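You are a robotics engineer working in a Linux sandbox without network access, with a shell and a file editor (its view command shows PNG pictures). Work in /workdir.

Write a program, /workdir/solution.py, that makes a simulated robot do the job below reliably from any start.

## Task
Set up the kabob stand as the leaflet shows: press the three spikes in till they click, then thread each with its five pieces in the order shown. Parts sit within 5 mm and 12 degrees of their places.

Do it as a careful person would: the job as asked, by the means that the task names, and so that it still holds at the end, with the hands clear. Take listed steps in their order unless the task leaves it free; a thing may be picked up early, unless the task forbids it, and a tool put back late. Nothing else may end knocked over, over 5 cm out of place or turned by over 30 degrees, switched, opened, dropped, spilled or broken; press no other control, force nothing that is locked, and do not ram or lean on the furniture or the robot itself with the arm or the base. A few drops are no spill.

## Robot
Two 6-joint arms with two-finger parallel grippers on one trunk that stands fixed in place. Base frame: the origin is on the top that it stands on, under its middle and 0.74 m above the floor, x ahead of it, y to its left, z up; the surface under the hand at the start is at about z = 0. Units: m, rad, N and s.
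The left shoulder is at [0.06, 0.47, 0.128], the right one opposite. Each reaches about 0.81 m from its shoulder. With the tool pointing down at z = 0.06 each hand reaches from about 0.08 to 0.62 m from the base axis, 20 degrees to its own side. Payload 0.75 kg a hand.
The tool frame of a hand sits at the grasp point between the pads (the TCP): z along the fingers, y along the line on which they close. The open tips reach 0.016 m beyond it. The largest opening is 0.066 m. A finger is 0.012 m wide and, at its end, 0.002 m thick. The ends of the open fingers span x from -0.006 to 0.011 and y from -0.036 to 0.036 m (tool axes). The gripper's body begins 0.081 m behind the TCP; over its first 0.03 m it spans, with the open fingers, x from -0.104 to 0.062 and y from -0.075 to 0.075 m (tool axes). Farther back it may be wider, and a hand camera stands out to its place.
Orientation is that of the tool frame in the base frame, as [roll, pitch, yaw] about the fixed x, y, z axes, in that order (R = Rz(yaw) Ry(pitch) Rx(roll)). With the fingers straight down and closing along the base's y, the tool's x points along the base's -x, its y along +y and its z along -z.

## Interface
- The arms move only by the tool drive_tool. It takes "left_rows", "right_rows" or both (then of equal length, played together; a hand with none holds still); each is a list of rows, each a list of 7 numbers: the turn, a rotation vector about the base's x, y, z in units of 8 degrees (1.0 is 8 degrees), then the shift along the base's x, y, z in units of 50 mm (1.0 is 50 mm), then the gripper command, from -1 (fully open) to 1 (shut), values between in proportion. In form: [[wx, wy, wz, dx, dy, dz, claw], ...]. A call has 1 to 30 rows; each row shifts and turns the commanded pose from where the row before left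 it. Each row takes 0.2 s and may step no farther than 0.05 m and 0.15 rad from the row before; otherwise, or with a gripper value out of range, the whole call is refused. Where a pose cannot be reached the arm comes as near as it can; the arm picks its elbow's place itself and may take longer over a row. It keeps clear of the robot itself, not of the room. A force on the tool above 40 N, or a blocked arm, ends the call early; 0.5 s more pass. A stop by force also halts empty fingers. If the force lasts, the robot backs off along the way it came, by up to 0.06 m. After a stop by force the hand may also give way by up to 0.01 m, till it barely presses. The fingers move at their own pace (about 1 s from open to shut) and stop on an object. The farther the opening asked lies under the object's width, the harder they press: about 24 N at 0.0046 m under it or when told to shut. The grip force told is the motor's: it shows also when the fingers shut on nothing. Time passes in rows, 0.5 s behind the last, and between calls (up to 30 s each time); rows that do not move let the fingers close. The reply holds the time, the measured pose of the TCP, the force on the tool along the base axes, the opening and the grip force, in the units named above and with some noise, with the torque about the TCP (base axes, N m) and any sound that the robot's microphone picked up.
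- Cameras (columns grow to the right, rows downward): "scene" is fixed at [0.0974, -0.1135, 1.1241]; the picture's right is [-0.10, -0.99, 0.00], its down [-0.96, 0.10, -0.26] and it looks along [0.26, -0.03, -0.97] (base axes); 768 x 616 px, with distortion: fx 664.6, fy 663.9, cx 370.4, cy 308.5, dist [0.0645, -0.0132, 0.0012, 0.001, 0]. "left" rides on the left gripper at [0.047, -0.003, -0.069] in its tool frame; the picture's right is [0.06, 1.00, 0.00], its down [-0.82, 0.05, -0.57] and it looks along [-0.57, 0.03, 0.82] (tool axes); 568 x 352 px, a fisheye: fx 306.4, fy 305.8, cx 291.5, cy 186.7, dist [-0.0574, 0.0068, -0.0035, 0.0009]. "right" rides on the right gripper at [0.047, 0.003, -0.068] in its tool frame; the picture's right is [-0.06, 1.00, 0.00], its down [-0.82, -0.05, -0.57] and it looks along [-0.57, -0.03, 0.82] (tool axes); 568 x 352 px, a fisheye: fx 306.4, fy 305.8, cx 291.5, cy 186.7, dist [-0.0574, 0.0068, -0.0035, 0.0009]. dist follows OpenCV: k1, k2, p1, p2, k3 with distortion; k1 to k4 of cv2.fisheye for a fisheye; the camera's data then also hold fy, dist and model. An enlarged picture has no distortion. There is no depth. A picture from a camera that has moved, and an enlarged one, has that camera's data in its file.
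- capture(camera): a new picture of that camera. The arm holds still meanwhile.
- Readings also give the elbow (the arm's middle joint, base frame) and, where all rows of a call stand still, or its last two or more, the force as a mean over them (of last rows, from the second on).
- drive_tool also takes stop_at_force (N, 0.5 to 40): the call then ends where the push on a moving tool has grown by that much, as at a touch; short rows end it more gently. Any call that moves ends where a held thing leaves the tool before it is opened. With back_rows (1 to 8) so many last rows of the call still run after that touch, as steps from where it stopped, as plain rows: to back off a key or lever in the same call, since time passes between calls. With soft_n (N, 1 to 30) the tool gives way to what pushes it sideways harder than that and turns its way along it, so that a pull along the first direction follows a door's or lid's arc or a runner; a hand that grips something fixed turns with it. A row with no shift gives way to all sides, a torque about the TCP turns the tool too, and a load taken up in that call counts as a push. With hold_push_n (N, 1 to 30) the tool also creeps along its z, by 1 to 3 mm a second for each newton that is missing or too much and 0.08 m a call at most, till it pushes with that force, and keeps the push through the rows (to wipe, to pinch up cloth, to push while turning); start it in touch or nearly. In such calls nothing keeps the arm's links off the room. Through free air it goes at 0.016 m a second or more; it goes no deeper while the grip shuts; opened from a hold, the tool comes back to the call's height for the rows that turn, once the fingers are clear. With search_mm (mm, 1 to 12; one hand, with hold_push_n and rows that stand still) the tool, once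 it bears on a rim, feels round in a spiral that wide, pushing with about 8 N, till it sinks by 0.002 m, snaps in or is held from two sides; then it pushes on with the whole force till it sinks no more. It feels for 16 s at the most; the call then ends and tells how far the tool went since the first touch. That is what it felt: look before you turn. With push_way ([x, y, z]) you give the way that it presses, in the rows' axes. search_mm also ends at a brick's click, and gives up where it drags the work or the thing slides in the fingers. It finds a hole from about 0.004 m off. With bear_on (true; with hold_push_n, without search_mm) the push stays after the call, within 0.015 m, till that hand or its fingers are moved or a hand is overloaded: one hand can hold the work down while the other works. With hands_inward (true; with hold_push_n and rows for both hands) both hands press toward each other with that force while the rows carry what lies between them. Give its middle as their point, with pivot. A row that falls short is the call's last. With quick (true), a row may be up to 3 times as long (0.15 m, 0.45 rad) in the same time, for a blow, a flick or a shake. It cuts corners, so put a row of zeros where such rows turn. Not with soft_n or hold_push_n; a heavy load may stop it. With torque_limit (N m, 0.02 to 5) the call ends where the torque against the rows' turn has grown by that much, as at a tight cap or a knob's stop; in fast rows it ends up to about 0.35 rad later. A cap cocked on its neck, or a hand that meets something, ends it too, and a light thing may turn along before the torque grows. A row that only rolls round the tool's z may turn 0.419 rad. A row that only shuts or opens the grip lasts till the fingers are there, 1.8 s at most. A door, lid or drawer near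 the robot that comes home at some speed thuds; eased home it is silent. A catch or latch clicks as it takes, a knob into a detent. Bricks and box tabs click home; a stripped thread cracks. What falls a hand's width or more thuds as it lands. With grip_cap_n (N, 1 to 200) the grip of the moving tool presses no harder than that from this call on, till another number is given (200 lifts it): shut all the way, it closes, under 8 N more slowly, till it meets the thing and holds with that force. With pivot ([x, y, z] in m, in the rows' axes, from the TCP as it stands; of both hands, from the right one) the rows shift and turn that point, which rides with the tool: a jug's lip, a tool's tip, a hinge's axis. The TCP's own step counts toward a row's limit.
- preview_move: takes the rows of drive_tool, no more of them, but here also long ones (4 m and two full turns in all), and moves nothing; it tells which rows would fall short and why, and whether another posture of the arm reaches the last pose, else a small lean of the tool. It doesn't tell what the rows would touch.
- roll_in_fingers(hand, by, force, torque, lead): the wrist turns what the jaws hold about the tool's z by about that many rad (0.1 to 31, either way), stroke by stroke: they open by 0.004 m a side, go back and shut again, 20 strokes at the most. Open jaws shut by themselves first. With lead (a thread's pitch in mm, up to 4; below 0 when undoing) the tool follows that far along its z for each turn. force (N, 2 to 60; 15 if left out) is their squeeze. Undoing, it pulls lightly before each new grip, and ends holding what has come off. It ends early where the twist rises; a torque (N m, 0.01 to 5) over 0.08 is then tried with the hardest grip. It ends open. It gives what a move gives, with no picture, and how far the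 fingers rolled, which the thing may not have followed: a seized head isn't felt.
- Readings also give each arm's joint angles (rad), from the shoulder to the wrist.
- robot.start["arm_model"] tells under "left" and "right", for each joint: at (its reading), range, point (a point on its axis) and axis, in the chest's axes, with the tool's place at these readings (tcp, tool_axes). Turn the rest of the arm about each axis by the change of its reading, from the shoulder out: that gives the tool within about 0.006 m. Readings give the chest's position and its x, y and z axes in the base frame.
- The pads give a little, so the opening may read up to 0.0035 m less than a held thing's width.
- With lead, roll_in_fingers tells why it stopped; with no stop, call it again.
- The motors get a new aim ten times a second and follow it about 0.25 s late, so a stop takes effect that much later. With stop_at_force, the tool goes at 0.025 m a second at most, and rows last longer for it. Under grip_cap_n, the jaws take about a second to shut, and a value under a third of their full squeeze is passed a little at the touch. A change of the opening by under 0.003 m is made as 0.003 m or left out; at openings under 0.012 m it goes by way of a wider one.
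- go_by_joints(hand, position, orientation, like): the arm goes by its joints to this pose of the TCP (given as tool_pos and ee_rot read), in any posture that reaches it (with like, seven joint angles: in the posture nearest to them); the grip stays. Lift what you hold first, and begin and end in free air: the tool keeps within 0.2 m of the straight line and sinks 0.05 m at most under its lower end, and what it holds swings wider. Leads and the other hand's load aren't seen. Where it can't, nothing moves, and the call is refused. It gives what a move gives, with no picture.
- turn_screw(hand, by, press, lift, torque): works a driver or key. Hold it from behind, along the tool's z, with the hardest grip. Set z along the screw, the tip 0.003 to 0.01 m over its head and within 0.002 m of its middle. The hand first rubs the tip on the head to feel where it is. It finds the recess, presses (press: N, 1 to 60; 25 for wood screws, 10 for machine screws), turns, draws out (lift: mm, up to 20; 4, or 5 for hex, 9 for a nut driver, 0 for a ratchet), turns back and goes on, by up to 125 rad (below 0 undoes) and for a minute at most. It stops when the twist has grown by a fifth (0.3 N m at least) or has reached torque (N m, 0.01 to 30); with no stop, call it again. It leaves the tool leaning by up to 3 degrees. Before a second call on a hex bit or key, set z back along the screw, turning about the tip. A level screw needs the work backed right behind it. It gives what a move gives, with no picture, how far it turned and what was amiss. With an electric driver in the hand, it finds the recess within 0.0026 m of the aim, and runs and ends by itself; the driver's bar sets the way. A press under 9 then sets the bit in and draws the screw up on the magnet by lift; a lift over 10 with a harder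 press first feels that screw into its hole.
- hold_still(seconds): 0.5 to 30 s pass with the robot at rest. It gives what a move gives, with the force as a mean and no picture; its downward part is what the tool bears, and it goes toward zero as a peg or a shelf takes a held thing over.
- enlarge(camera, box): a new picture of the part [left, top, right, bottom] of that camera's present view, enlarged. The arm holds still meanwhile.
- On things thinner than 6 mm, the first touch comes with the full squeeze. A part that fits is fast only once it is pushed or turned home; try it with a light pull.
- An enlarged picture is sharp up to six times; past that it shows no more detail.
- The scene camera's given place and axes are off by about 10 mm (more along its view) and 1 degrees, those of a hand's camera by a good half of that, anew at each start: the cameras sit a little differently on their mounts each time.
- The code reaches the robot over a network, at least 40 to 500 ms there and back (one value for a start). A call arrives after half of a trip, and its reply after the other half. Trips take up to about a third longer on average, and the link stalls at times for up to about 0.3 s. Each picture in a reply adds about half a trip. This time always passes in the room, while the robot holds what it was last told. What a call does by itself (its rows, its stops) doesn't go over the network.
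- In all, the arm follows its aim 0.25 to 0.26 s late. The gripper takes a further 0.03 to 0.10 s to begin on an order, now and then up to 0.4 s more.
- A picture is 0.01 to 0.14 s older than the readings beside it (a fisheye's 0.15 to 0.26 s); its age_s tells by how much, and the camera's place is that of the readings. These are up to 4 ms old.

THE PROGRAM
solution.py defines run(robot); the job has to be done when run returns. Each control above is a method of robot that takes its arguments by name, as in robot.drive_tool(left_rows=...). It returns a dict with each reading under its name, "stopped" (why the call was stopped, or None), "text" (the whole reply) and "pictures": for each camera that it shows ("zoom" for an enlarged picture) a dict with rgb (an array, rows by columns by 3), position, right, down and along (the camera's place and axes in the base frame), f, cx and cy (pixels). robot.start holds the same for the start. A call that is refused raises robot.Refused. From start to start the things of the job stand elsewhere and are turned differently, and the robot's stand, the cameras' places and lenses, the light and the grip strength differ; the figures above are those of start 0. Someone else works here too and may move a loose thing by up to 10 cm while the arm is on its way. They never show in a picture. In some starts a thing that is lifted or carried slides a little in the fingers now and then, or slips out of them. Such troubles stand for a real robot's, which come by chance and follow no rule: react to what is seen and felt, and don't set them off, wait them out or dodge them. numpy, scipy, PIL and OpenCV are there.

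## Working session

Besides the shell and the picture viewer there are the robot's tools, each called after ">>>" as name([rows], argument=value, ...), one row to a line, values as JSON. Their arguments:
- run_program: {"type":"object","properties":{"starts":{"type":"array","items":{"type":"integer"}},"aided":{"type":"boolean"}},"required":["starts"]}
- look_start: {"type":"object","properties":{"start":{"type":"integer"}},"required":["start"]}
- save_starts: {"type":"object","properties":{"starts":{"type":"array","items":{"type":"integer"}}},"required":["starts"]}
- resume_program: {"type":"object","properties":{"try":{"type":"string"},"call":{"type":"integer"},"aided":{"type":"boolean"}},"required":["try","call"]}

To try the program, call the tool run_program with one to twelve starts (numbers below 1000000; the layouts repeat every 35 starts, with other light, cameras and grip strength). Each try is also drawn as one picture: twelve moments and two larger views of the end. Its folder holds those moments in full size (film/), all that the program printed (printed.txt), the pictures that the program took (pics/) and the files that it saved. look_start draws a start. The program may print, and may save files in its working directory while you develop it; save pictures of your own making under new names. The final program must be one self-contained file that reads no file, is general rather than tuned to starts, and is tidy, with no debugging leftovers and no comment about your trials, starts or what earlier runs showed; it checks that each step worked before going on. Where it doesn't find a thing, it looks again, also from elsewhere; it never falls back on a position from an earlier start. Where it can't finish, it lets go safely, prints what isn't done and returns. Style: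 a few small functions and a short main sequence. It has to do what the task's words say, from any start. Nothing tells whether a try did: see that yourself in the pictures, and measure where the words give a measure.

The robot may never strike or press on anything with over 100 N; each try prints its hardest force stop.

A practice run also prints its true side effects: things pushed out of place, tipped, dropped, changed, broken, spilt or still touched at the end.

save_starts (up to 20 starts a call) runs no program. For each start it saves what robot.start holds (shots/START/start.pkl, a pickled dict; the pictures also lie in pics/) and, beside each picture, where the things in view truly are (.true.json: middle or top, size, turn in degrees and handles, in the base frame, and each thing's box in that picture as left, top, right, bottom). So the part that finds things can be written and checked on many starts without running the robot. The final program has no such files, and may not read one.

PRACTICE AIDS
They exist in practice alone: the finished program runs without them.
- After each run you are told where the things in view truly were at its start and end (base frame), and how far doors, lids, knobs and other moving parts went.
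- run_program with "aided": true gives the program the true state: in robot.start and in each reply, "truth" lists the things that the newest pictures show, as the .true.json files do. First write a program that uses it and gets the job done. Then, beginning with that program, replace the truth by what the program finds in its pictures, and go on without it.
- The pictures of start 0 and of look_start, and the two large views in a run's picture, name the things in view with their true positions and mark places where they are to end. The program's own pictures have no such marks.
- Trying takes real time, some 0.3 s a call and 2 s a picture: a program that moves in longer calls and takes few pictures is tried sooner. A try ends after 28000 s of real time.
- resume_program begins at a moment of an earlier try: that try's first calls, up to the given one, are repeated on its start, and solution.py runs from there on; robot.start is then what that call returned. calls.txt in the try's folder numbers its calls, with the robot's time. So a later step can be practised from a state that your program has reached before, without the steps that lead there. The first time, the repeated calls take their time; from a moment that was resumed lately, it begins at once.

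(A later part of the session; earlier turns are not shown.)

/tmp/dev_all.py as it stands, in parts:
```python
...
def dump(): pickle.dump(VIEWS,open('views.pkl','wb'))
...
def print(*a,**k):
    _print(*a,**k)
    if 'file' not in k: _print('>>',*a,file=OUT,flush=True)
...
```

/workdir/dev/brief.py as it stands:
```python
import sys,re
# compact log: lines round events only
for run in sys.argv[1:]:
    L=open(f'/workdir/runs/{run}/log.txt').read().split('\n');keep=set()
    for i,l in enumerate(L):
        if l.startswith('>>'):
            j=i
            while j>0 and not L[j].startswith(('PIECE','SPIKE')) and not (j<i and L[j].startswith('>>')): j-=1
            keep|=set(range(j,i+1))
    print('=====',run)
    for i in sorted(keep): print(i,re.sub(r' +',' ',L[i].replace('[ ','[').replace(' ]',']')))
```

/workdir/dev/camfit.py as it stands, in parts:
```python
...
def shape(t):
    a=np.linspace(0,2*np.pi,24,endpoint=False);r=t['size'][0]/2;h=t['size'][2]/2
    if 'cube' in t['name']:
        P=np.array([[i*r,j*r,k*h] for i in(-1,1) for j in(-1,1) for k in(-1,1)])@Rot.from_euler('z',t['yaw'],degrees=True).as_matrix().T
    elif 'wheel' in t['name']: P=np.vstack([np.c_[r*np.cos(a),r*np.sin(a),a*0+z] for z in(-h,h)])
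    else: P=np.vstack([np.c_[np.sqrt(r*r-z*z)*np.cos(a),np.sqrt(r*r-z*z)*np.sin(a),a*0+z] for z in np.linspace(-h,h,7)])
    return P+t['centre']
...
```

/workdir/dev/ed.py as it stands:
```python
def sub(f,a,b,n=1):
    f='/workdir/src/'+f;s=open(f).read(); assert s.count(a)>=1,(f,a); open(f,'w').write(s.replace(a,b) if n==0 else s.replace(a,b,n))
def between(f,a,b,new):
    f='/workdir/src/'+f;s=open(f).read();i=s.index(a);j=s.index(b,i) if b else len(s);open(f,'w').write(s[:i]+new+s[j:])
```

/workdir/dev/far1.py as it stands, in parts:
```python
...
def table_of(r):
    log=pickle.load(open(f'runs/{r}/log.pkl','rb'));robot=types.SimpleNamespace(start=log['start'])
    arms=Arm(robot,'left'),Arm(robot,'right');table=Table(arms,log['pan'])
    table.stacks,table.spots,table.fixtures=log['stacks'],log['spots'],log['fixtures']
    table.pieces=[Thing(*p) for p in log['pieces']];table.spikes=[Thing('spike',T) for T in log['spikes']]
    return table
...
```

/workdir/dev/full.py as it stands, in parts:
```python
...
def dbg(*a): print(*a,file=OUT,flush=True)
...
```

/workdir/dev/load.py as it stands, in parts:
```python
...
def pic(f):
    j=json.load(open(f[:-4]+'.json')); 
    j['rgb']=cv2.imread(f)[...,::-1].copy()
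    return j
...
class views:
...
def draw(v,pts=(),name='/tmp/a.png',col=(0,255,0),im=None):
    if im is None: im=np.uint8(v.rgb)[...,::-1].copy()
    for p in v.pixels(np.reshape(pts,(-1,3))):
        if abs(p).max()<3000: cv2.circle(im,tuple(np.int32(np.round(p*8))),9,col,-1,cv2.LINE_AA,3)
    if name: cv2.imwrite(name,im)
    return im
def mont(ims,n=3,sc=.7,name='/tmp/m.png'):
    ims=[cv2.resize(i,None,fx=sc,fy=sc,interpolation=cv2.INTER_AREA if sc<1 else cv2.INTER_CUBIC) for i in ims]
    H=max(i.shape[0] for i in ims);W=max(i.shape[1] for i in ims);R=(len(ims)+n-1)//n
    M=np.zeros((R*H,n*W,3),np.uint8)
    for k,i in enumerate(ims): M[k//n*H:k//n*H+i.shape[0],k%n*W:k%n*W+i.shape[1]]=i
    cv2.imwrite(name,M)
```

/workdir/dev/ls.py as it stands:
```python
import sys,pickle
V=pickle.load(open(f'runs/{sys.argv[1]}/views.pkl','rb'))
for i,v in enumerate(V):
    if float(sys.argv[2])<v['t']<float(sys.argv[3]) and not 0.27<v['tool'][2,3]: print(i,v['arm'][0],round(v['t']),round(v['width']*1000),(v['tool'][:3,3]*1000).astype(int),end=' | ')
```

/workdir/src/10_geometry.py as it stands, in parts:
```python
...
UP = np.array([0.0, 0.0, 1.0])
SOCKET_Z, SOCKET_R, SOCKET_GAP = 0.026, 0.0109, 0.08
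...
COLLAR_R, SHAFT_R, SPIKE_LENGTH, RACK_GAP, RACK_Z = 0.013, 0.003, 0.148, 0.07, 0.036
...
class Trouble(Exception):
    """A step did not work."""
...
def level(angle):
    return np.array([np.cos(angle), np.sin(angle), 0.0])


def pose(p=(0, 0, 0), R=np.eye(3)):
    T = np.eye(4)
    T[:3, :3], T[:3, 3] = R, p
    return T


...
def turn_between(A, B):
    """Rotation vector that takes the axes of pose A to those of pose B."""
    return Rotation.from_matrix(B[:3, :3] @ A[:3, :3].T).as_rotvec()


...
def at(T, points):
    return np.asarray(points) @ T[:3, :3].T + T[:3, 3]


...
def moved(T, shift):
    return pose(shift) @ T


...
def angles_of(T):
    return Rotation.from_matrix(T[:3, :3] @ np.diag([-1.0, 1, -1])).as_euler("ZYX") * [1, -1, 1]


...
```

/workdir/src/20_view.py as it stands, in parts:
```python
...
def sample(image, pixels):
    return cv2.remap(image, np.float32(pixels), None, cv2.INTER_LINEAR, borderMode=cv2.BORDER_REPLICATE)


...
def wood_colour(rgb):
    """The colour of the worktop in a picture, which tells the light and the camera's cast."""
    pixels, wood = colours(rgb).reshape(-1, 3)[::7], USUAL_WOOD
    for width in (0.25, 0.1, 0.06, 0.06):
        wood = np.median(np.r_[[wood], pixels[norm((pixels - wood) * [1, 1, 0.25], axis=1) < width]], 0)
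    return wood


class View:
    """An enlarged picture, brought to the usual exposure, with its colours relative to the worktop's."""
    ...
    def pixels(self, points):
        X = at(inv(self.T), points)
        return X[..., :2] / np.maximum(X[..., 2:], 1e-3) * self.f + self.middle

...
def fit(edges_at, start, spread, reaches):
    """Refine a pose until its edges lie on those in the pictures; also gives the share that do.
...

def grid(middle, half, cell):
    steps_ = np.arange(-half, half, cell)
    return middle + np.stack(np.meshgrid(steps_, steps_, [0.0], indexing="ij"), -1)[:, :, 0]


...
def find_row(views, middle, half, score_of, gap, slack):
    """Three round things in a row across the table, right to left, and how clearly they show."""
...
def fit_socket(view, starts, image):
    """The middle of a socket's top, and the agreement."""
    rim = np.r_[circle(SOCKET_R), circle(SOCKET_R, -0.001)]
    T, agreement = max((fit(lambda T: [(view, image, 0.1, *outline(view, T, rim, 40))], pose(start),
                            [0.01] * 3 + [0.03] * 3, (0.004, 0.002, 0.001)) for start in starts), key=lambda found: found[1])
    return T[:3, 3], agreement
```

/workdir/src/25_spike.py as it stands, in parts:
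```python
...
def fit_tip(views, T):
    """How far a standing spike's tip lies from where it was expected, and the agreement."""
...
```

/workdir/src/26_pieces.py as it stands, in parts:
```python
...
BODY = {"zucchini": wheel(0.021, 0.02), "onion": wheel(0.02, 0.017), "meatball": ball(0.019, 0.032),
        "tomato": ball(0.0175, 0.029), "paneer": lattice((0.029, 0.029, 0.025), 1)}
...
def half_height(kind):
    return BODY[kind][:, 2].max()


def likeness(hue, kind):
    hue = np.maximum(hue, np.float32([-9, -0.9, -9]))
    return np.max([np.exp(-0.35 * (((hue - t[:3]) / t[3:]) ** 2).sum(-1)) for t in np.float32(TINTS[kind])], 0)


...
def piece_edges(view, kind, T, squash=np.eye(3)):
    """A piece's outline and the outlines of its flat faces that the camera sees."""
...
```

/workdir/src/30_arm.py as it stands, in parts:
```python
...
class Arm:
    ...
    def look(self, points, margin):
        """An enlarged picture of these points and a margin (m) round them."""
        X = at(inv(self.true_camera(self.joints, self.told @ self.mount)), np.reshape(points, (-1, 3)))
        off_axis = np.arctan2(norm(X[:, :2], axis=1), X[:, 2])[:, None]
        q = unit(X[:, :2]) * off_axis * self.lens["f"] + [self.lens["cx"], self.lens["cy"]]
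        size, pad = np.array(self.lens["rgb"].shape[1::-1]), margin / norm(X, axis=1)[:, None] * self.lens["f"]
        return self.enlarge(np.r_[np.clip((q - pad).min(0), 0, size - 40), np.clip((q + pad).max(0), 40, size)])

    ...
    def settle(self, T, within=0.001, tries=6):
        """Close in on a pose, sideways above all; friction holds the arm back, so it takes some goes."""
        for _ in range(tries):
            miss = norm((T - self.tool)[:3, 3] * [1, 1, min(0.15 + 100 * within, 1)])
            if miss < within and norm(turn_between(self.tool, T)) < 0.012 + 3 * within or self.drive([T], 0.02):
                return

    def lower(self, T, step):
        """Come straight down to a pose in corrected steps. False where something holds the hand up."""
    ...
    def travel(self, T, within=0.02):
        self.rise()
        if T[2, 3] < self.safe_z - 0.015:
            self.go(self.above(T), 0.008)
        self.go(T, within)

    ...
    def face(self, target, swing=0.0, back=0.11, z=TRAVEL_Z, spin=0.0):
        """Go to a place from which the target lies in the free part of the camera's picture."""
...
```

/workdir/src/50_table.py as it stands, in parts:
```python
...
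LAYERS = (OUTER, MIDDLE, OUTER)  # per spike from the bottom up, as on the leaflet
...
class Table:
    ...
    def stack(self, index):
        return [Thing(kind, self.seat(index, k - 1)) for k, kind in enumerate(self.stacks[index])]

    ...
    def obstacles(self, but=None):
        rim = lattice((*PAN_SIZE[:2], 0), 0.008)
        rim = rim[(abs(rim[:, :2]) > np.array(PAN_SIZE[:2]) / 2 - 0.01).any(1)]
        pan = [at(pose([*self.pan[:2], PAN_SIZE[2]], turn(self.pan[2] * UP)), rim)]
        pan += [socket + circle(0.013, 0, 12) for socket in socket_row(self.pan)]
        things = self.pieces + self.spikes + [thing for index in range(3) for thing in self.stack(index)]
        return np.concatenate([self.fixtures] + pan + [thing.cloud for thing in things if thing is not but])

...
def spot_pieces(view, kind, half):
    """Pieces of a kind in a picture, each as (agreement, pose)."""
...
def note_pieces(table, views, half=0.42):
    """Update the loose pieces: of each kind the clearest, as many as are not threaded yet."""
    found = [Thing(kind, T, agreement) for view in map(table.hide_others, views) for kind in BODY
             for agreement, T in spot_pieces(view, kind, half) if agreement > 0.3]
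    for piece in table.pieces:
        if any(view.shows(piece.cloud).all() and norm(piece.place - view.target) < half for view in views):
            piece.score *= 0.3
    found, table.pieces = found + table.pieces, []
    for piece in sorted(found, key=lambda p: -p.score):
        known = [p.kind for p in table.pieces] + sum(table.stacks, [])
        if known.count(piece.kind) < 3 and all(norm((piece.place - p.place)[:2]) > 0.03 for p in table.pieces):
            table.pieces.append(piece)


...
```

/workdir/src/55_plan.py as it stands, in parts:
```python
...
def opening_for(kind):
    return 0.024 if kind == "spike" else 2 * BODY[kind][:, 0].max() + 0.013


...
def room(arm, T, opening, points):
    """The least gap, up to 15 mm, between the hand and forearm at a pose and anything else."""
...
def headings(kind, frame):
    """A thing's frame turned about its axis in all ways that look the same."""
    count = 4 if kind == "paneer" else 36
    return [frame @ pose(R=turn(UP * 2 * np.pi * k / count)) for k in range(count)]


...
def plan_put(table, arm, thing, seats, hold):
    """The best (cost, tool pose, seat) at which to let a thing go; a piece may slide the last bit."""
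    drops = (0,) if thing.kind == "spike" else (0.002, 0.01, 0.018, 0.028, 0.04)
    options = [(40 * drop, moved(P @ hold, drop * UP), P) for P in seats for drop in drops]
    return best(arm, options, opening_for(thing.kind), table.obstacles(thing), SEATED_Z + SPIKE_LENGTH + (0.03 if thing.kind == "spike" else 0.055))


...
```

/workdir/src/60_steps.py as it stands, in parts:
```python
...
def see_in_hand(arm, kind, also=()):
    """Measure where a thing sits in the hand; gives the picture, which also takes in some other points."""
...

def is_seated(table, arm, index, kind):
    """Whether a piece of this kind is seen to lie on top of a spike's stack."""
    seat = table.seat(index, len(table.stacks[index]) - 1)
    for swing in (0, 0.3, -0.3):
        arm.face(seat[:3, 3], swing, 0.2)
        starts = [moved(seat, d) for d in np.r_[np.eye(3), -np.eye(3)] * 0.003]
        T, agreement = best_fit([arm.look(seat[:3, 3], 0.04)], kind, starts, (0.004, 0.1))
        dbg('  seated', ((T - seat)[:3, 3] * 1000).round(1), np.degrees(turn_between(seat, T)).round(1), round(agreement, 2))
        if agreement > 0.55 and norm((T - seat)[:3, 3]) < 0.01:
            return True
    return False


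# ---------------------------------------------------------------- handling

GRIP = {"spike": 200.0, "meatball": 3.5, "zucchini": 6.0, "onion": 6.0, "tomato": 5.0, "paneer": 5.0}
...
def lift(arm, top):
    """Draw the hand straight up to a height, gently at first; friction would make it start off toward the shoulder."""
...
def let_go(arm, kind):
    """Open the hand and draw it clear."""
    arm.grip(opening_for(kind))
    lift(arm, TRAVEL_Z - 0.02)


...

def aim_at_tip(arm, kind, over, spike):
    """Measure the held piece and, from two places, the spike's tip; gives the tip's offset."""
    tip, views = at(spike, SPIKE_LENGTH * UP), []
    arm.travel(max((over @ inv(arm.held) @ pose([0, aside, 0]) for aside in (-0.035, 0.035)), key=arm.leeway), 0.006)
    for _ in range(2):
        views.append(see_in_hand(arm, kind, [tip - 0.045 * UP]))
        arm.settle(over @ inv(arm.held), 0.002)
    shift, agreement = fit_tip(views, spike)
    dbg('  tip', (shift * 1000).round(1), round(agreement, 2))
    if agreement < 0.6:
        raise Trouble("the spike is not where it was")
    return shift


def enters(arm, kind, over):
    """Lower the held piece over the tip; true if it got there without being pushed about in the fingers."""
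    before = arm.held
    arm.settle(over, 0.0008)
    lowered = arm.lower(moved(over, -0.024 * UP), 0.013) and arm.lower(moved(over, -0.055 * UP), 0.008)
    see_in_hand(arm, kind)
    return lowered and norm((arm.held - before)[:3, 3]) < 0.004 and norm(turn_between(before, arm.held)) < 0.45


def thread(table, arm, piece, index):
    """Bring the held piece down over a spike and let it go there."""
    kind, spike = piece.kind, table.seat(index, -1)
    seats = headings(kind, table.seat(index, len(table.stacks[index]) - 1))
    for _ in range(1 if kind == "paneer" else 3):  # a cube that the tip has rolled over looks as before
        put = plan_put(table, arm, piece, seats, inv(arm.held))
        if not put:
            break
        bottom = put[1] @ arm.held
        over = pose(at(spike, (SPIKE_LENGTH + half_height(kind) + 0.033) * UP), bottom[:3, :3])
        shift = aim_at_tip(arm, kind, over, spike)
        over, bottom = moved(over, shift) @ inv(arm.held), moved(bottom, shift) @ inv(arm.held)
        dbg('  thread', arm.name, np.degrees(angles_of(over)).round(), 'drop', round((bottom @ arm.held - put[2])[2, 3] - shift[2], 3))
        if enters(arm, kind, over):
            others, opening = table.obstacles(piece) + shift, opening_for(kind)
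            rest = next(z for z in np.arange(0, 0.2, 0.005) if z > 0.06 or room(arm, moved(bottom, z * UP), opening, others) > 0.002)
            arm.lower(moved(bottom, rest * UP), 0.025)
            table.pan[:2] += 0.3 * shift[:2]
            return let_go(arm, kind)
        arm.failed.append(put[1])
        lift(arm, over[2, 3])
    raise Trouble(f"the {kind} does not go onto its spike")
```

```bash
cd /workdir && cat > dev/seat1.py <<'P'
import sys;sys.path.insert(0,'dev')
from far1 import *
import glob,re,os
out=[]
for r in sorted(glob.glob('runs/03[128]_*'))+sorted(glob.glob('runs/02[79]_*')):
    r=r[5:]
    if not os.path.exists(f'runs/{r}/log.pkl'): continue
    L=open(f'runs/{r}/log.txt').read().split('\n');V=views(r);t=table_of(r)
    ev=[]
    for l in L:
        m=re.match(r'PIECE (\d) (\d) (\w+) (\w+) .* (direct|relay) ([\d.]+)',l)
        if m: ev.append([int(m[1]),int(m[2]),m[3],float(m[6]),[]])
        if l.startswith('  seated') and ev: ev[-1][4].append(float(l.split()[-1]))
    for k,(layer,index,kind,t0,ag) in enumerate(ev):
        if not ag: continue
        t1=ev[k+1][3] if k+1<len(ev) else 1e9
        seat=t.seat(index,layer);idx=[]
        for i,d in enumerate(V.D):
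            if t0<d['t']<=t1 and d['tool'][2,3]>.22 and not d['tag'] and d['f']>450:
                v=V[i];q=v.pixels(seat[:3,3])
                if norm(q-np.array(v.free.shape[::-1])/2)<70: idx.append(i)
        idx=idx[:len(ag)]
        for i,a in zip(idx,ag): out.append((r,i,layer,index,kind,a,t.pan.copy()))
    print(r,len(out),flush=True)
pickle.dump(out,open('/tmp/seat.pkl','wb'))
P
python3 dev/seat1.py | tr '\n' ' '
```

```text
031_start1106 18 031_start1114 36 032_start1110 51 032_start1111 51 032_start1112 66 032_start1116 66 032_start1119 81 032_start1124 89 038_start1146 104 038_start1148 118 038_start1151 138 038_start1155 153 038_start1163 168 027_start18 183 027_start21 197 027_start29 197 027_start5 218 029_start1071 218 029_start1075 218 029_start1079 218 029_start1081 218 
```

```bash
cd /workdir && cat > dev/seat2.py <<'P'
import sys;sys.path.insert(0,'dev')
from far1 import *
D=pickle.load(open('/tmp/seat.pkl','rb'));res=[];last=None
def edge(v,kind,seat):
    starts=[moved(seat,d) for d in np.r_[np.eye(3),-np.eye(3)]*0.003]
    T,s=max((fit(lambda T:piece_edges(v,kind,T),st,np.repeat((0.004,0.1),3),(0.004,0.002,0.001)) for st in starts),key=lambda f:f[1])
    inside=at(T,np.multiply.outer((0.4,0.6,0.8),BODY[kind][::len(BODY[kind])//8+1]))
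    return s,np.mean(likeness(sample(v.hue,v.pixels(inside)),kind)),norm((T-seat)[:3,3])
for r,i,layer,index,kind,a,pan in D:
    if r!=last: V=views(r);t=table_of(r);last=r
    v=V[i];e=edge(v,kind,t.seat(index,layer))
    f=(LAYERS[index][layer+1],)+edge(v,LAYERS[index][layer+1],t.seat(index,layer+1)) if layer<4 else None
    res.append((r,i,kind,a,e,f))
pickle.dump(res,open('/tmp/seat2.pkl','wb'))
for kind in BODY:
    E=np.array([x[4] for x in res if x[2]==kind and (x[3]>.55 or x[0]=='038_start1148')]);F=np.array([x[5][1:] for x in res if x[5] and x[5][0]==kind])
    print(kind,len(E),'true edge',np.sort(E[:,0])[:5],'col',np.sort(E[:,1])[:4],'dist',E[:,2].max().round(4))
    print('     ',len(F),'false edge',np.sort(F[:,0])[-5:],'col',np.sort(F[:,1])[-3:])
print([(x[0][-4:],x[1],x[2],x[3],np.round(x[4],2).tolist()) for x in res if x[3]<=.55])
P
python3 dev/seat2.py
```

```text
zucchini 41 true edge [0.966 0.966 0.968 0.968 0.969] col [0.226 0.469 0.528 0.566] dist 0.0056
      14 false edge [0.376 0.377 0.378 0.436 0.472] col [0.102 0.104 0.114]
onion 41 true edge [0.901 0.957 0.964 0.966 0.968] col [0.393 0.414 0.502 0.52 ] dist 0.0057
      28 false edge [0.375 0.383 0.387 0.391 0.405] col [0.111 0.136 0.159]
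meatball 38 true edge [0.728 0.733 0.748 0.757 0.761] col [0.215 0.305 0.333 0.355] dist 0.0052
      44 false edge [0.383 0.391 0.397 0.409 0.442] col [0.045 0.046 0.051]
tomato 34 true edge [0.805 0.84  0.858 0.86  0.862] col [0.567 0.637 0.662 0.684] dist 0.0056
      58 false edge [0.487 0.496 0.511 0.515 0.524] col [0.135 0.142 0.159]
paneer 40 true edge [0.651 0.848 0.856 0.88  0.88 ] col [0.081 0.088 0.125 0.254] dist 0.0055
      44 false edge [0.479 0.502 0.534 0.553 0.594] col [0.294 0.44  0.496]
[('1106', 154, 'onion', 0.13, [0.33, 0.08, 0.0]), ('1106', 155, 'onion', 0.09, [0.32, 0.06, 0.0]), ('1106', 156, 'onion', 0.32, [0.41, 0.15, 0.0]), ('1114', 155, 'zucchini', 0.03, [0.34, 0.03, 0.01]), ('1114', 156, 'zucchini', 0.03, [0.33, 0.03, 0.0]), ('1114', 157, 'zucchini', 0.03, [0.34, 0.02, 0.01]), ('1148', 152, 'paneer', 0.32, [0.9, 0.09, 0.0]), ('1148', 153, 'paneer', 0.46, [0.91, 0.13, 0.0]), ('1148', 154, 'paneer', 0.27, [0.85, 0.08, 0.0]), ('1151', 169, 'paneer', 0.11, [0.52, 0.1, 0.0]), ('1151', 170, 'paneer', 0.07, [0.45, 0.06, 0.0]), ('1151', 171, 'paneer', 0.09, [0.5, 0.09, 0.0]), ('1151', 180, 'paneer', 0.2, [0.47, 0.06, 0.0]), ('1151', 181, 'paneer', 0.15, [0.43, 0.08, 0.0]), ('1151', 182, 'paneer', 0.09, [0.49, 0.06, 0.0]), ('1151', 192, 'paneer', 0.4, [0.56, 0.17, 0.0]), ('1151', 193, 'paneer', 0.22, [0.44, 0.04, 0.0]), ('1151', 194, 'paneer', 0.12, [0.45, 0.08, 0.0]), ('rt21', 209, 'paneer', 0.33, [0.48, 0.1, 0.0]), ('rt21', 210, 'paneer', 0.16, [0.36, 0.04, 0.0]), ('rt21', 211, 'paneer', 0.4, [0.42, 0.14, 0.0]), ('art5', 135, 'paneer', 0.08, [0.39, 0.03, 0.0]), ('art5', 136, 'paneer', 0.09, [0.49, 0.03, 0.0]), ('art5', 137, 'paneer', 0.1, [0.43, 0.03, 0.0]), ('art5', 370, 'paneer', 0.3, [0.4, 0.03, 0.0]), ('art5', 371, 'paneer', 0.29, [0.44, 0.13,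 0.0]), ('art5', 372, 'paneer', 0.19, [0.35, 0.14, 0.0])]
```

```bash
cd /workdir && cat src/27_leaflet.py; python3 dev/ls.py 038_start1148 1700 1766; echo; python3 dev/ls.py 038_start1151 1830 1990
```

```text
def leaflet_points(place, across, up):
    """Points of the leaflet that stands at (x, y, turn), given along its foot and up its slope."""
    slope = level(place[2]) * np.sin(LEAFLET_LEAN) + UP * np.cos(LEAFLET_LEAN)
    return np.r_[place[:2], 0] + np.outer(across, level(place[2] + np.pi / 2)) + np.outer(up, slope)


def find_leaflet(views, pan):
    """The place at which the leaflet's outline has paper inside it and none outside."""
    s, half = np.linspace(-1, 1, 9), LEAFLET_SIZE[0] / 2
    up = (s + 1.1) * 0.35 * LEAFLET_SIZE[1]
    borders = [(np.r_[s * (half - 0.02), [half + d] * 9, [-half - d] * 9], np.r_[[-d] * 9, up, up]) for d in (-0.006, 0.008)]
    paper = [likeness(view.hue, "paper") for view in views]
    places = grid(np.r_[pan[0] + 0.2, pan[1], 0], 0.25, 0.005)[20:80].reshape(-1, 1, 3)
    best = (-1, None)
    for angle in np.radians(np.arange(-15, 16, 3)):
        inner, outer = (places + leaflet_points([0, 0, angle], *border) for border in borders)
        score = sum(((sample(image, view.pixels(inner)) - sample(image, view.pixels(outer)))
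                     * view.shows(inner) * view.shows(outer)).mean(1) for view, image in zip(views, paper))
        best = max(best, (score.max(), np.r_[places[score.argmax(), 0, :2], angle]), key=lambda b: b[0])
    return best[1]

177 l 1747 66 [457 394 242] | 178 l 1749 66 [458 394 243] | 179 l 1754 66 [359 527 244] | 180 l 1757 66 [358 526 244] | 181 l 1763 66 [236 512 249] | 182 l 1765 66 [236 512 249] | 
239 r 1892 66 [ 412 -387  243] | 240 r 1894 66 [ 411 -387  243] | 241 r 1898 66 [ 292 -298  250] | 242 r 1900 66 [ 292 -298  249] | 243 r 1907 66 [ 306 -502  248] | 244 r 1909 66 [ 306 -502  248] | 
```

```bash
cd /workdir && cat > /tmp/a.py <<'P'
import sys;sys.path.insert(0,'dev')
from far1 import *
ims=[]
for r,idx in (('038_start1148',(177,178,180)),('038_start1151',(239,240,242))):
    V=views(r);log=pickle.load(open(f'runs/{r}/log.pkl','rb'))
    L=log['leaflet'];print(L.min(0),L.max(0))
    for i in idx: ims.append(draw(V[i],L,None))
mont(ims,3,.85)
P
python3 /tmp/a.py; grep -n "LEAFLET" src/10_geometry.py
```

```text
[ 0.575 -0.021  0.011] [0.709 0.375 0.263]
[ 0.523 -0.359  0.011] [0.657 0.036 0.263]
16:LEAFLET_SIZE, LEAFLET_LEAN = (0.43, 0.31), 0.49
```

View /tmp/m.png

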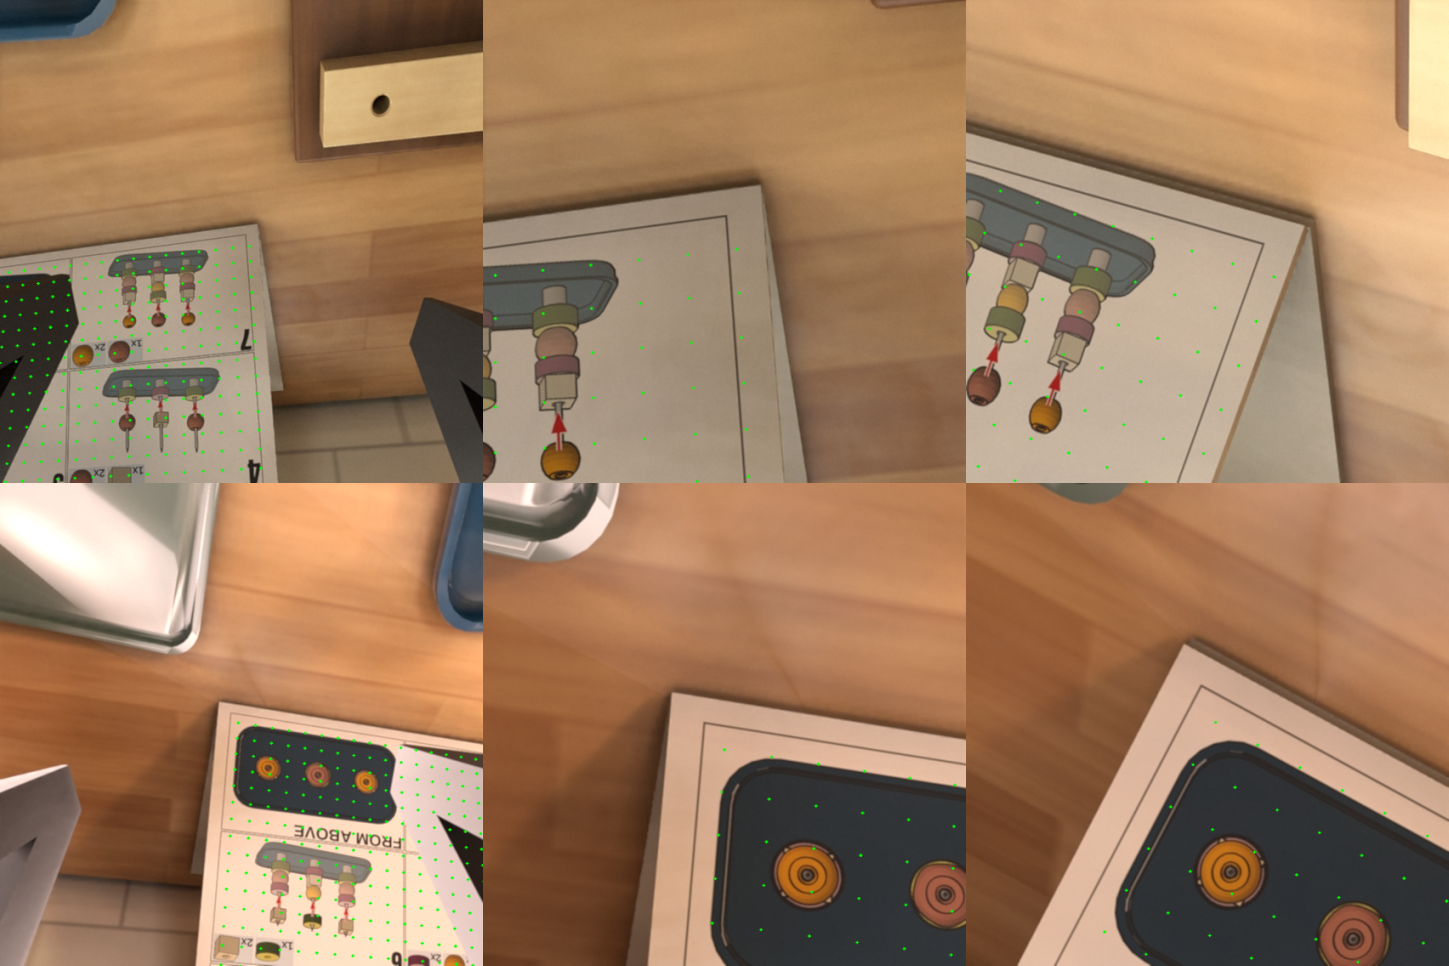

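```bash
cd /workdir && python3 dev/brief.py 038_start1163 038_start1146 | cut -c1-130; sed -n 1,142p runs/038_start1151/log.txt | grep -B4 -A4 ">>" | cut -c1-130
```

```text
===== 038_start1163
91 PIECE 1 2 meatball left [10. 34. 0.] direct 931.5
92  pregrasp [4.8 1.7 3.2] 0.14
93 >> the meatball has moved
160 PIECE 3 1 zucchini right [51. 20. 0.] direct 1363.3
161  pregrasp [-2.2 1.6 2.6] 0.99
162  grip [0.2 0.2 -1.4] 0.0402 5.6
163  in hand [-0.6 -0.6 -0.2] [0.1 0.4 -0.] 0.99 0.04
164  in hand [1. 0.2 1.7] [0.1 -0.2 -0.] 1.0 0.0382
165  in hand [0.1 -0.1 -0.2] [0.2 -0.3 -0.1] 1.0 0.0382
166  tip [-0.7 0.4 1.8] 0.97
167  thread right [60. 20. 1.] drop 0.002
168  in hand [-0.2 0.2 -0.1] [-0.1 0.3 0.] 0.98 0.0381
169  seated [1.4 1. -0.7] [-0.5 0.3 -0.] 0.97
170 >> no paneer is seen that can be taken; looking again
207 PIECE 4 2 tomato right [-70. 25. 0.] direct 1720.6
208  pregrasp [-0.3 1.2 3.7] 1.0
209  grip [-0.4 -0. -0.8] 0.032 5.4
210  in hand [-0.4 1.9 1.] [0. -0. 0.] 1.0 0.0318
211  in hand [1.5 -1.7 -1.7] [-0. -2.3 -0.] 0.93 0.0318
212  in hand [0.3 -0.1 0.5] [0. -0. -0.] 0.98 0.0318
213  tip [-0.9 0.4 -0.] 0.84
214  thread right [70. 23. -0.] drop 0.002
215  in hand [0.2 -0.3 -0.3] [-2.1 -4.6 0.9] 0.98 0.0318
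216  seated [-0.3 -2.2 1.3] [0. 0.3 0.1] 0.95
217 >> done: three spikes clicked in, five pieces seen seated on each
===== 038_start1146
104 PIECE 2 1 tomato right [150. 30. 0.] direct 1241.6
105  pregrasp [-0.3 -0.2 0.2] 0.05
106 >> the tomato has moved
119 PIECE 2 2 onion right [71. 20. 0.] direct 1360.2
120  pregrasp [1.3 1.5 0.6] 1.0
121  grip [0.7 -1.5 -1.] 0.0384 4.9
122  in hand [0.1 -0.2 0.1] [-0. -3.1 0.] 0.22 0.0
123 >> the onion has left its place in the hand
158 PIECE 3 2 paneer right [112. 30. 0.] direct 1668.2
159  pregrasp [0.7 0.8 2.5] 0.92
160 >> the fingers met something beside the paneer
211 PIECE 4 2 tomato right [10. 25. 0.] direct 2185.2
212  pregrasp [0.2 -2.1 2.1] 0.98
213  grip [-0.1 -0.6 -1.7] 0.032 5.3
214  in hand [-0.6 -0.3 -0.1] [-2.1 -0. 1.] 0.9 0.032
215  in hand [-0. -1. 0.1] [-0. -2.3 -0.] 0.95 0.032
216  in hand [-1. 0. 0.5] [0. -0. -0.] 0.97 0.032
217  tip [0.8 1.6 1.6] 0.95
218  thread right [72. 23. -2.] drop 0.002
219  in hand [0.2 0.1 -0.2] [0. -4.6 -0.] 0.93 0.032
220  seated [-1.2 -1.1 2.5] [0. -0.1 0.1] 0.94
221 >> done: three spikes clicked in, five pieces seen seated on each
  seated [ 0.8  2.8 -2.6] [-0.9  0.2 -0.2] 0.97
  inspect right tomato 1 [ 0.177 -0.392  0.014] [-0.05 -0.    1.  ] 1.0 2.59
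PIECE 2 1 tomato right [ -0. -14.  -0.] relay 1034.2
  pregrasp [ 1.2 -1.1 -1.3] 1.0
>> the fingers met something beside the tomato
  inspect right tomato 1 [ 0.176 -0.391  0.012] [-0.05 -0.    1.  ] 1.0 2.51
PIECE 2 1 tomato right [ 70. -29.   0.] relay 1062.9
  pregrasp [ 1.8  0.7 -0.8] 0.98
  ease 0.0398 [ 0.83 -2.03  4.7 ]
--
  seated [-2.2  0.5  1.2] [-0.1 -0.3 -0.1] 0.93
  inspect right onion 1 [ 0.274 -0.434 -0.003] [0.05 0.05 1.  ] 0.85 1
PIECE 2 2 onion right [14. 20.  0.] direct 1189.0
  pregrasp [ 2.7 -0.5  0.8] 0.93
>> the fingers met something beside the onion
  inspect right onion 1 [ 0.272 -0.433  0.006] [0.03 0.01 1.  ] 0.98 1
PIECE 2 2 onion right [81. 20. -0.] direct 1216.5
  pregrasp [1.2 1.1 3. ] 0.94
  grip [ 0.9 -0.3 -0.7] 0.0359 6.1
```

```bash
cd /workdir && python3 - <<'P'
import glob,re,numpy as np
R=[]
for f in sorted(glob.glob('runs/03[128]_*/log.txt'))+sorted(glob.glob('runs/02[79]_*/log.txt')):
    L=open(f).read().split('\n')
    for i,l in enumerate(L):
        m=re.match(r'  tip \[(.*)\] ([\d.]+)',l)
        if m:
            s=np.array(m[1].split(),float);n=re.match(r'  thread (\w+) \[(.*)\]',L[i+1])
            R.append((float(m[2]),np.hypot(*s[:2]).round(1),s[2],f[5:-8],n and np.array(n[2].split(),float)[:2].tolist()))
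print(len(R));R.sort()
for r in R[:14]: print(*r)
print();R.sort(key=lambda r:-r[1])
for r in R[:6]: print(*r)
print();
for r in sorted([r for r in R if r[4]],key=lambda r:-r[4][1])[:10]: print(*r)
P
```

```text
203
0.49 1.7 1.5 038_start1151 None
0.59 1.4 0.8 038_start1151 None
0.66 8.5 0.3 038_start1151 [-76.0, 57.0]
0.81 1.0 1.5 032_start1119 [-0.0, 57.0]
0.81 3.1 3.3 031_start1114 [1.0, 53.0]
0.84 1.0 -0.0 038_start1163 [70.0, 23.0]
0.85 0.9 1.7 032_start1119 [-90.0, 39.0]
0.85 6.2 -0.9 027_start5 [-93.0, 21.0]
0.87 2.5 0.9 027_start5 [-22.0, 55.0]
0.87 4.5 0.1 027_start18 [-93.0, 24.0]
0.9 0.8 -1.0 032_start1112 [78.0, 40.0]
0.9 2.0 1.0 038_start1155 [-7.0, 34.0]
0.9 5.7 0.8 027_start18 [-91.0, -12.0]
0.91 1.4 1.9 038_start1163 [60.0, 20.0]

0.92 9.7 -1.0 027_start18 [60.0, 25.0]
0.66 8.5 0.3 038_start1151 [-76.0, 57.0]
1.0 7.4 3.0 027_start18 [-51.0, 34.0]
0.94 7.3 3.8 027_start18 [-84.0, 23.0]
1.0 6.9 -2.1 027_start18 [69.0, 30.0]
1.0 6.7 2.1 027_start18 [-1.0, 31.0]

0.66 8.5 0.3 038_start1151 [-76.0, 57.0]
0.81 1.0 1.5 032_start1119 [-0.0, 57.0]
0.87 2.5 0.9 027_start5 [-22.0, 55.0]
0.81 3.1 3.3 031_start1114 [1.0, 53.0]
0.98 1.9 1.9 027_start5 [-8.0, 52.0]
0.91 1.5 3.7 027_start5 [86.0, 50.0]
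1.0 0.9 2.6 031_start1114 [10.0, 41.0]
0.97 5.2 -1.3 027_start18 [7.0, 40.0]
1.0 4.2 1.9 027_start21 [-12.0, 40.0]
1.0 3.3 2.2 027_start21 [-3.0, 40.0]
```

```bash
cd /workdir && python3 - <<'P'
import sys; sys.path.insert(0,'dev')
from ed import *
between('60_steps.py','def is_seated','# ---------------------------------------------------------------- handling','''def is_seated(table, arm, index, kind):
    """Whether the edges of a piece of this kind are seen on top of a spike's stack."""
    seat = table.seat(index, len(table.stacks[index]) - 1)
    for swing in (0, 0.3, -0.3):
        arm.face(seat[:3, 3], swing, 0.2)
        view = arm.look(seat[:3, 3], 0.04)
        T, agreement = max((fit(lambda T: piece_edges(view, kind, T), moved(seat, shift), [0.004] * 3 + [0.1] * 3,
                                (0.004, 0.002, 0.001)) for shift in np.r_[np.eye(3), -np.eye(3)] * 0.003), key=agreement_of)
        dbg('  seated', ((T - seat)[:3, 3] * 1000).round(1), np.degrees(turn_between(seat, T)).round(1), round(agreement, 2))
        if agreement > 0.68 and norm((T - seat)[:3, 3]) < 0.01:
            return True
    return False


''')
between('60_steps.py','def aim_at_tip','def enters','''def aim_at_tip(arm, kind, over, spike):
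    """Measure the held piece and, from two places, the spike's tip; gives the tip's offset and the agreement."""
    heading, lean, _ = angles_of(over @ inv(arm.held))
    over = moved(over, -0.09 * max(lean - 0.5, 0) * level(heading))  # else a leaning hand has the tip at the picture's edge
    arm.travel(max((over @ inv(arm.held) @ pose([0, aside, 0]) for aside in (-0.035, 0.035)), key=arm.leeway), 0.006)
    views = []
    for _ in range(2):
        views.append(see_in_hand(arm, kind, [at(spike, (SPIKE_LENGTH - 0.045) * UP)]))
        arm.settle(over @ inv(arm.held), 0.002)
    return fit_tip(views, spike)


''')
between('60_steps.py','def thread',None,'''def thread(table, arm, piece, index):
    """Bring the held piece down over a spike and let it go there."""
    kind, spike = piece.kind, table.seat(index, -1)
    seats = headings(kind, table.seat(index, len(table.stacks[index]) - 1))
    for _ in range(3):
        put = plan_put(table, arm, piece, seats, inv(arm.held))
        if not put:
            break
        bottom = put[1] @ arm.held
        over = pose(at(spike, (SPIKE_LENGTH + half_height(kind) + 0.033) * UP), bottom[:3, :3])
        shift, agreement = aim_at_tip(arm, kind, over, spike)
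        dbg('  tip', (shift * 1000).round(1), round(agreement, 2))
        over, bottom = moved(over, shift) @ inv(arm.held), moved(bottom, shift) @ inv(arm.held)
        dbg('  thread', arm.name, np.degrees(angles_of(over)).round(), 'drop', round((bottom @ arm.held - put[2])[2, 3] - shift[2], 3))
        if agreement > 0.75 and enters(arm, kind, over):
            others, opening = table.obstacles(piece) + shift, opening_for(kind)
            rest = next(z for z in np.arange(0, 0.2, 0.005) if z > 0.06 or room(arm, moved(bottom, z * UP), opening, others) > 0.002)
            arm.lower(moved(bottom, rest * UP), 0.025)
            table.pan[:2] += 0.3 * shift[:2]
            return let_go(arm, kind)
        arm.failed.append(put[1])
        lift(arm, over[2, 3])
        if agreement > 0.75 and kind == "paneer":  # a cube that the tip has rolled over looks as before
            break
    raise Trouble(f"the {kind} does not go onto its spike")
''')
sub('50_table.py','''             for agreement, T in spot_pieces(view, kind, half) if agreement > 0.3]''','''             for agreement, T in spot_pieces(view, kind, half)
             if agreement > 0.3 and norm(table.leaflet - T[:3, 3], axis=1).min() > 0.022]''')
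sub('20_view.py','''def grid(middle''','''def agreement_of(found):
    return found[1]


def grid(middle''')
import glob,re
for f in glob.glob('src/*.py'):
    s=open(f).read();t=s.replace('key=lambda found: found[1]','key=agreement_of')
    if t!=s: open(f,'w').write(t)
P
cat src/10_geometry.py; cat dev/full.py
```

```text
from collections import namedtuple
from copy import copy
from itertools import islice, product

import cv2
import numpy as np
from numpy.linalg import inv, norm
from scipy.optimize import least_squares
from scipy.spatial.transform import Rotation

UP = np.array([0.0, 0.0, 1.0])
SOCKET_Z, SOCKET_R, SOCKET_GAP = 0.026, 0.0109, 0.08
PAN_SIZE, SEATED_Z = (0.26, 0.13, 0.022), 0.029
COLLAR_R, SHAFT_R, SPIKE_LENGTH, RACK_GAP, RACK_Z = 0.013, 0.003, 0.148, 0.07, 0.036
OPEN, FINGER_END, HAND_LENGTH = 0.066, 0.016, 0.2
LEAFLET_SIZE, LEAFLET_LEAN = (0.43, 0.31), 0.49
LINK, REACH, TRAVEL_X, TRAVEL_Z = 0.303, 0.595, 0.55, 0.245


class Trouble(Exception):
    """A step did not work."""


# ---------------------------------------------------------------- geometry

def unit(v):
    return v / np.maximum(norm(v, axis=-1, keepdims=True), 1e-9)


def wrap(angle, period=2 * np.pi):
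    return (angle + period / 2) % period - period / 2


def bearing(v):
    return np.arctan2(v[1], v[0])


def level(angle):
    return np.array([np.cos(angle), np.sin(angle), 0.0])


def pose(p=(0, 0, 0), R=np.eye(3)):
    T = np.eye(4)
    T[:3, :3], T[:3, 3] = R, p
    return T


def turn(vector):
    return cv2.Rodrigues(np.array(vector, float))[0]


def turn_between(A, B):
    """Rotation vector that takes the axes of pose A to those of pose B."""
    return Rotation.from_matrix(B[:3, :3] @ A[:3, :3].T).as_rotvec()


def hinge(point, vector):
    return pose(point - turn(vector) @ point, turn(vector))


def at(T, points):
    return np.asarray(points) @ T[:3, :3].T + T[:3, 3]


def nudged(T, x):
    return pose(T[:3, 3] + x[:3], turn(x[3:]) @ T[:3, :3])


def moved(T, shift):
    return pose(shift) @ T


def attitude(heading, tilt, roll=0.0):
    """Tool axes with the fingers leaning from straight down toward the heading."""
    return Rotation.from_euler("ZYX", [heading, -tilt, roll]).as_matrix() @ np.diag([-1.0, 1, -1])


def angles_of(T):
    return Rotation.from_matrix(T[:3, :3] @ np.diag([-1.0, 1, -1])).as_euler("ZYX") * [1, -1, 1]


def circle(radius, z=0.0, count=48):
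    a = np.arange(count) * 2 * np.pi / count
    return np.c_[radius * np.cos(a), radius * np.sin(a), np.full(count, z)]


def lattice(size, step):
    """Points that fill a box round the origin."""
    return np.array(list(product(*(np.linspace(-s / 2, s / 2, int(np.ceil(s / step)) + 1) for s in size))))


_run=run
import traceback,sys,time
_explore=explore
TABLE=[None]
def explore(robot,arms):
    TABLE[0]=_explore(robot,arms);return TABLE[0]
OUT=open('log.txt','w')
def dbg(*a): print(*a,file=OUT,flush=True)
_print=print
def print(*a,**k):
    _print(*a,**k)
    if 'file' not in k: _print('>>',*a,file=OUT,flush=True)
def main(robot):
    np.set_printoptions(suppress=True,linewidth=200,precision=4)
    try: _run(robot)
    finally:
        if TABLE[0]: save(TABLE[0])
```

```bash
cd /workdir && cat > /tmp/a.py <<'P'
import sys;sys.path.insert(0,'dev')
from far1 import *
import glob,os,re
E=[]
for f in sorted(glob.glob('runs/0[23]*/log.pkl')):
    log=pickle.load(open(f,'rb'));r=f[5:-8]
    if 'left' not in log or 'start' not in log: continue
    E+=[log['left'],log['right']]
    z=sorted(glob.glob(f'runs/{r}/pics/*zoom.png'))
    if not z: continue
    p=pic(z[0])
    if p['position'][2]<.6: continue
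    v=View(p,wood_colour(log['start']['pictures']['scene']['rgb']))
    row,s=find_row([v],np.array([.4,0,SOCKET_Z]),.45,socket_score,SOCKET_GAP,.004)
    print(r[4:],round(float(s),2),int(norm(row[1,:2]-log['pan'][:2])*1000),end=' | ')
print();print(abs(np.array(E)).max(0))
r='038_start1159';z=sorted(glob.glob(f'runs/{r}/pics/*zoom.png'));v=View(pic(z[0]),wood_colour(pic(f'runs/{r}/pics/000_scene.png')['rgb']))
row,s=find_row([v],np.array([.4,0,SOCKET_Z]),.45,socket_score,SOCKET_GAP,.004);print(row,s)
V=views(r)
print(find_row([V[1]],row[1],.3,socket_score,SOCKET_GAP,.02))
print(find_row([V[0]],row[1],.3,socket_score,SOCKET_GAP,.02))
P
python3 /tmp/a.py
```

```text
start5 0.19 16 | start18 0.27 32 | start21 0.24 16 | start29 0.12 45 | start5 0.19 16 | start1071 0.3 21 | start1075 0.45 21 | start1079 0.42 8 | start1081 0.28 10 | start1106 0.39 2 | start1114 0.31 27 | start1111 0.32 16 | start1112 0.46 6 | start1116 0.34 23 | start1119 0.29 14 | start1124 0.22 9 | start1111 0.32 18 | start1116 0.34 21 | start1133 0.21 13 | start1146 0.14 74 | start1148 0.22 6 | start1151 0.35 2 | start1163 0.22 24 | 
[0.023 0.011 0.012 0.075 0.052 0.1   0.01  0.012 0.018 0.019 0.013 0.012]
[[ 0.352 -0.338  0.026]
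 [ 0.33  -0.276  0.026]
 [ 0.292 -0.192  0.026]] 0.17896881699562073
(array([[ 0.364, -0.288,  0.026],
       [ 0.324, -0.258,  0.026],
       [ 0.324, -0.174,  0.026]]), np.float64(0.3076805273691813))
(array([[ 0.364, -0.288,  0.026],
       [ 0.324, -0.258,  0.026],
       [ 0.324, -0.174,  0.026]]), np.float64(0.3040113945802053))
```

```bash
cd /workdir && cat > /tmp/a.py <<'P'
import sys;sys.path.insert(0,'dev')
from far1 import *
import glob,os,re
for r in ['038_start1159','038_start1146','027_start29','032_start1124','038_start1148','038_start1163','032_start1112','029_start1071','031_start1114','027_start18']:
    pan=np.array([.311,-.195]) if '1159' in r else pickle.load(open(f'runs/{r}/log.pkl','rb'))['pan'][:2]
    z=sorted(glob.glob(f'runs/{r}/pics/*zoom.png'))[1:17:2];V=views(r)
    for slack in (.006,.01):
        s=''
        for k,f in enumerate(z):
            v=View(pic(f),V.D[2*k]['wood'])
            row,sc=find_row([v],np.r_[pan,SOCKET_Z],.3,socket_score,SOCKET_GAP,slack)
            s+=f' {sc:5.2f}/{int(norm(row[1,:2]-pan)*1000):3d}'
        print(r[9:].rjust(5),slack,s)
P
python3 /tmp/a.py
```

```text
 1159 0.006   0.45/ 26  0.51/ 22  0.33/ 22  0.51/ 27  0.52/ 29  0.52/ 20  0.40/ 18  0.41/ 19
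 1159 0.01   0.45/ 26  0.51/ 22  0.33/ 22  0.51/ 27  0.52/ 29  0.52/ 20  0.40/ 18  0.41/ 19
 1146 0.006   0.59/  6  0.59/  2  0.57/  4  0.64/  7  0.64/ 12  0.61/  7  0.16/ 48  0.36/  1
 1146 0.01   0.59/  6  0.59/  2  0.57/  4  0.64/  7  0.64/ 12  0.61/  7  0.19/ 50  0.36/  1
   29 0.006   0.34/ 12  0.54/ 10  0.48/ 16  0.55/ 14  0.46/ 14  0.46/ 16  0.24/ 18  0.27/ 10
   29 0.01   0.34/ 12  0.54/ 10  0.48/ 16  0.55/ 14  0.46/ 14  0.46/ 16  0.24/ 18  0.27/ 10
 1124 0.006   0.40/ 27  0.52/ 18  0.49/ 24  0.54/ 30  0.50/ 34  0.51/ 25  0.35/ 22  0.36/ 19
 1124 0.01   0.40/ 27  0.52/ 18  0.49/ 24  0.54/ 30  0.50/ 34  0.51/ 25  0.35/ 22  0.36/ 19
 1148 0.006   0.33/  8  0.37/  7  0.21/ 10  0.43/ 11  0.38/  8  0.29/  6  0.19/  6  0.17/ 57
 1148 0.01   0.33/  8  0.37/  7  0.23/ 10  0.43/ 11  0.38/  8  0.29/  6  0.21/  6  0.20/  6
 1163 0.006   0.54/ 26  0.37/ 25  0.56/ 34  0.54/ 20  0.51/ 19  0.49/ 19  0.24/ 22  0.30/ 16
 1163 0.01   0.54/ 26  0.37/ 25  0.56/ 34  0.54/ 20  0.51/ 19  0.49/ 19  0.24/ 22  0.30/ 16
 1112 0.006   0.52/  6  0.61/ 10  0.60/  8  0.59/ 11  0.56/ 13  0.60/  6  0.31/  6  0.35/  8
 1112 0.01   0.52/  6  0.61/ 10  0.60/  8  0.59/ 11  0.56/ 13  0.60/  6  0.31/  6  0.35/  8
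 1071 0.006   0.60/ 20  0.45/ 25  0.50/ 28  0.43/ 31  0.52/ 18  0.56/ 12  0.17/ 49  0.19/ 59
 1071 0.01   0.60/ 20  0.45/ 25  0.50/ 28  0.43/ 31  0.52/ 18  0.56/ 12  0.21/ 14  0.19/ 16
 1114 0.006   0.49/ 16  0.58/ 18  0.50/ 18  0.52/ 19  0.52/ 18  0.53/ 10  0.31/ 12  0.35/ 12
 1114 0.01   0.49/ 16  0.58/ 18  0.50/ 18  0.52/ 19  0.52/ 18  0.53/ 10  0.31/ 12  0.35/ 12
   18 0.006   0.39/  2  0.64/  6  0.49/  7  0.43/  5  0.51/  2  0.58/  7  0.18/ 40  0.18/  4
   18 0.01   0.39/  2  0.64/  6  0.49/  7  0.43/  5  0.51/  2  0.58/  7  0.24/  4  0.24/  4
```

```bash
cd /workdir && cat > /tmp/a.py <<'P'
import sys;sys.path.insert(0,'dev')
from far1 import *
import glob,os,re
for f in sorted(glob.glob('runs/03[128]*/log.pkl'))+sorted(glob.glob('runs/02[79]*/log.pkl')):
    r=f[5:-8];pan=pickle.load(open(f,'rb'))['pan'][:2];V=views(r);t0=time.time()
    R=[]
    for i in range(32,48):
        row,sc=find_row([V[i]],np.array([.4,0,SOCKET_Z]),.45,socket_score,SOCKET_GAP,.006)
        R.append((sc,norm(row[1,:2]-pan)))
    R=np.array(R);ok=R[:,1]<.02
    print(r[9:],np.sort(R[ok,0])[::-1][:3].round(2),'false',R[~ok,0].max().round(2),round(time.time()-t0),end=' | ',flush=True)
P
python3 /tmp/a.py
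```

```text
1106 [0.58 0.53 0.4 ] false 0.27 2 | 1114 [0.5  0.45 0.42] false 0.19 1 | 1110 [0.54 0.52 0.49] false 0.13 1 | 1111 [0.53 0.51 0.49] false 0.29 1 | 1112 [0.58 0.55 0.55] false 0.28 1 | 1116 [0.46 0.46 0.44] false 0.18 1 | 1119 [0.61 0.53 0.51] false 0.18 1 | 1124 [0.47 0.44 0.33] false 0.19 1 | 1146 [0.41 0.39 0.39] false 0.25 1 | 1148 [0.47 0.38 0.35] false 0.2 1 | 1151 [0.5  0.49 0.4 ] false 0.17 1 | 1155 [0.46 0.45 0.41] false 0.24 1 | 1163 [0.47 0.43 0.42] false 0.22 2 | 18 [0.55 0.48 0.42] false 0.16 1 | 21 [0.54 0.44 0.41] false 0.23 2 | 29 [0.49 0.45 0.42] false 0.19 2 | 5 [0.54 0.47 0.46] false 0.2 2 | 1071 [0.45 0.41 0.4 ] false 0.19 2 | 1075 [0.62 0.5  0.49] false 0.26 2 | 1079 [0.42 0.41 0.39] false 0.22 2 | 1081 [0.41 0.4  0.38] false 0.11 2 | 
```

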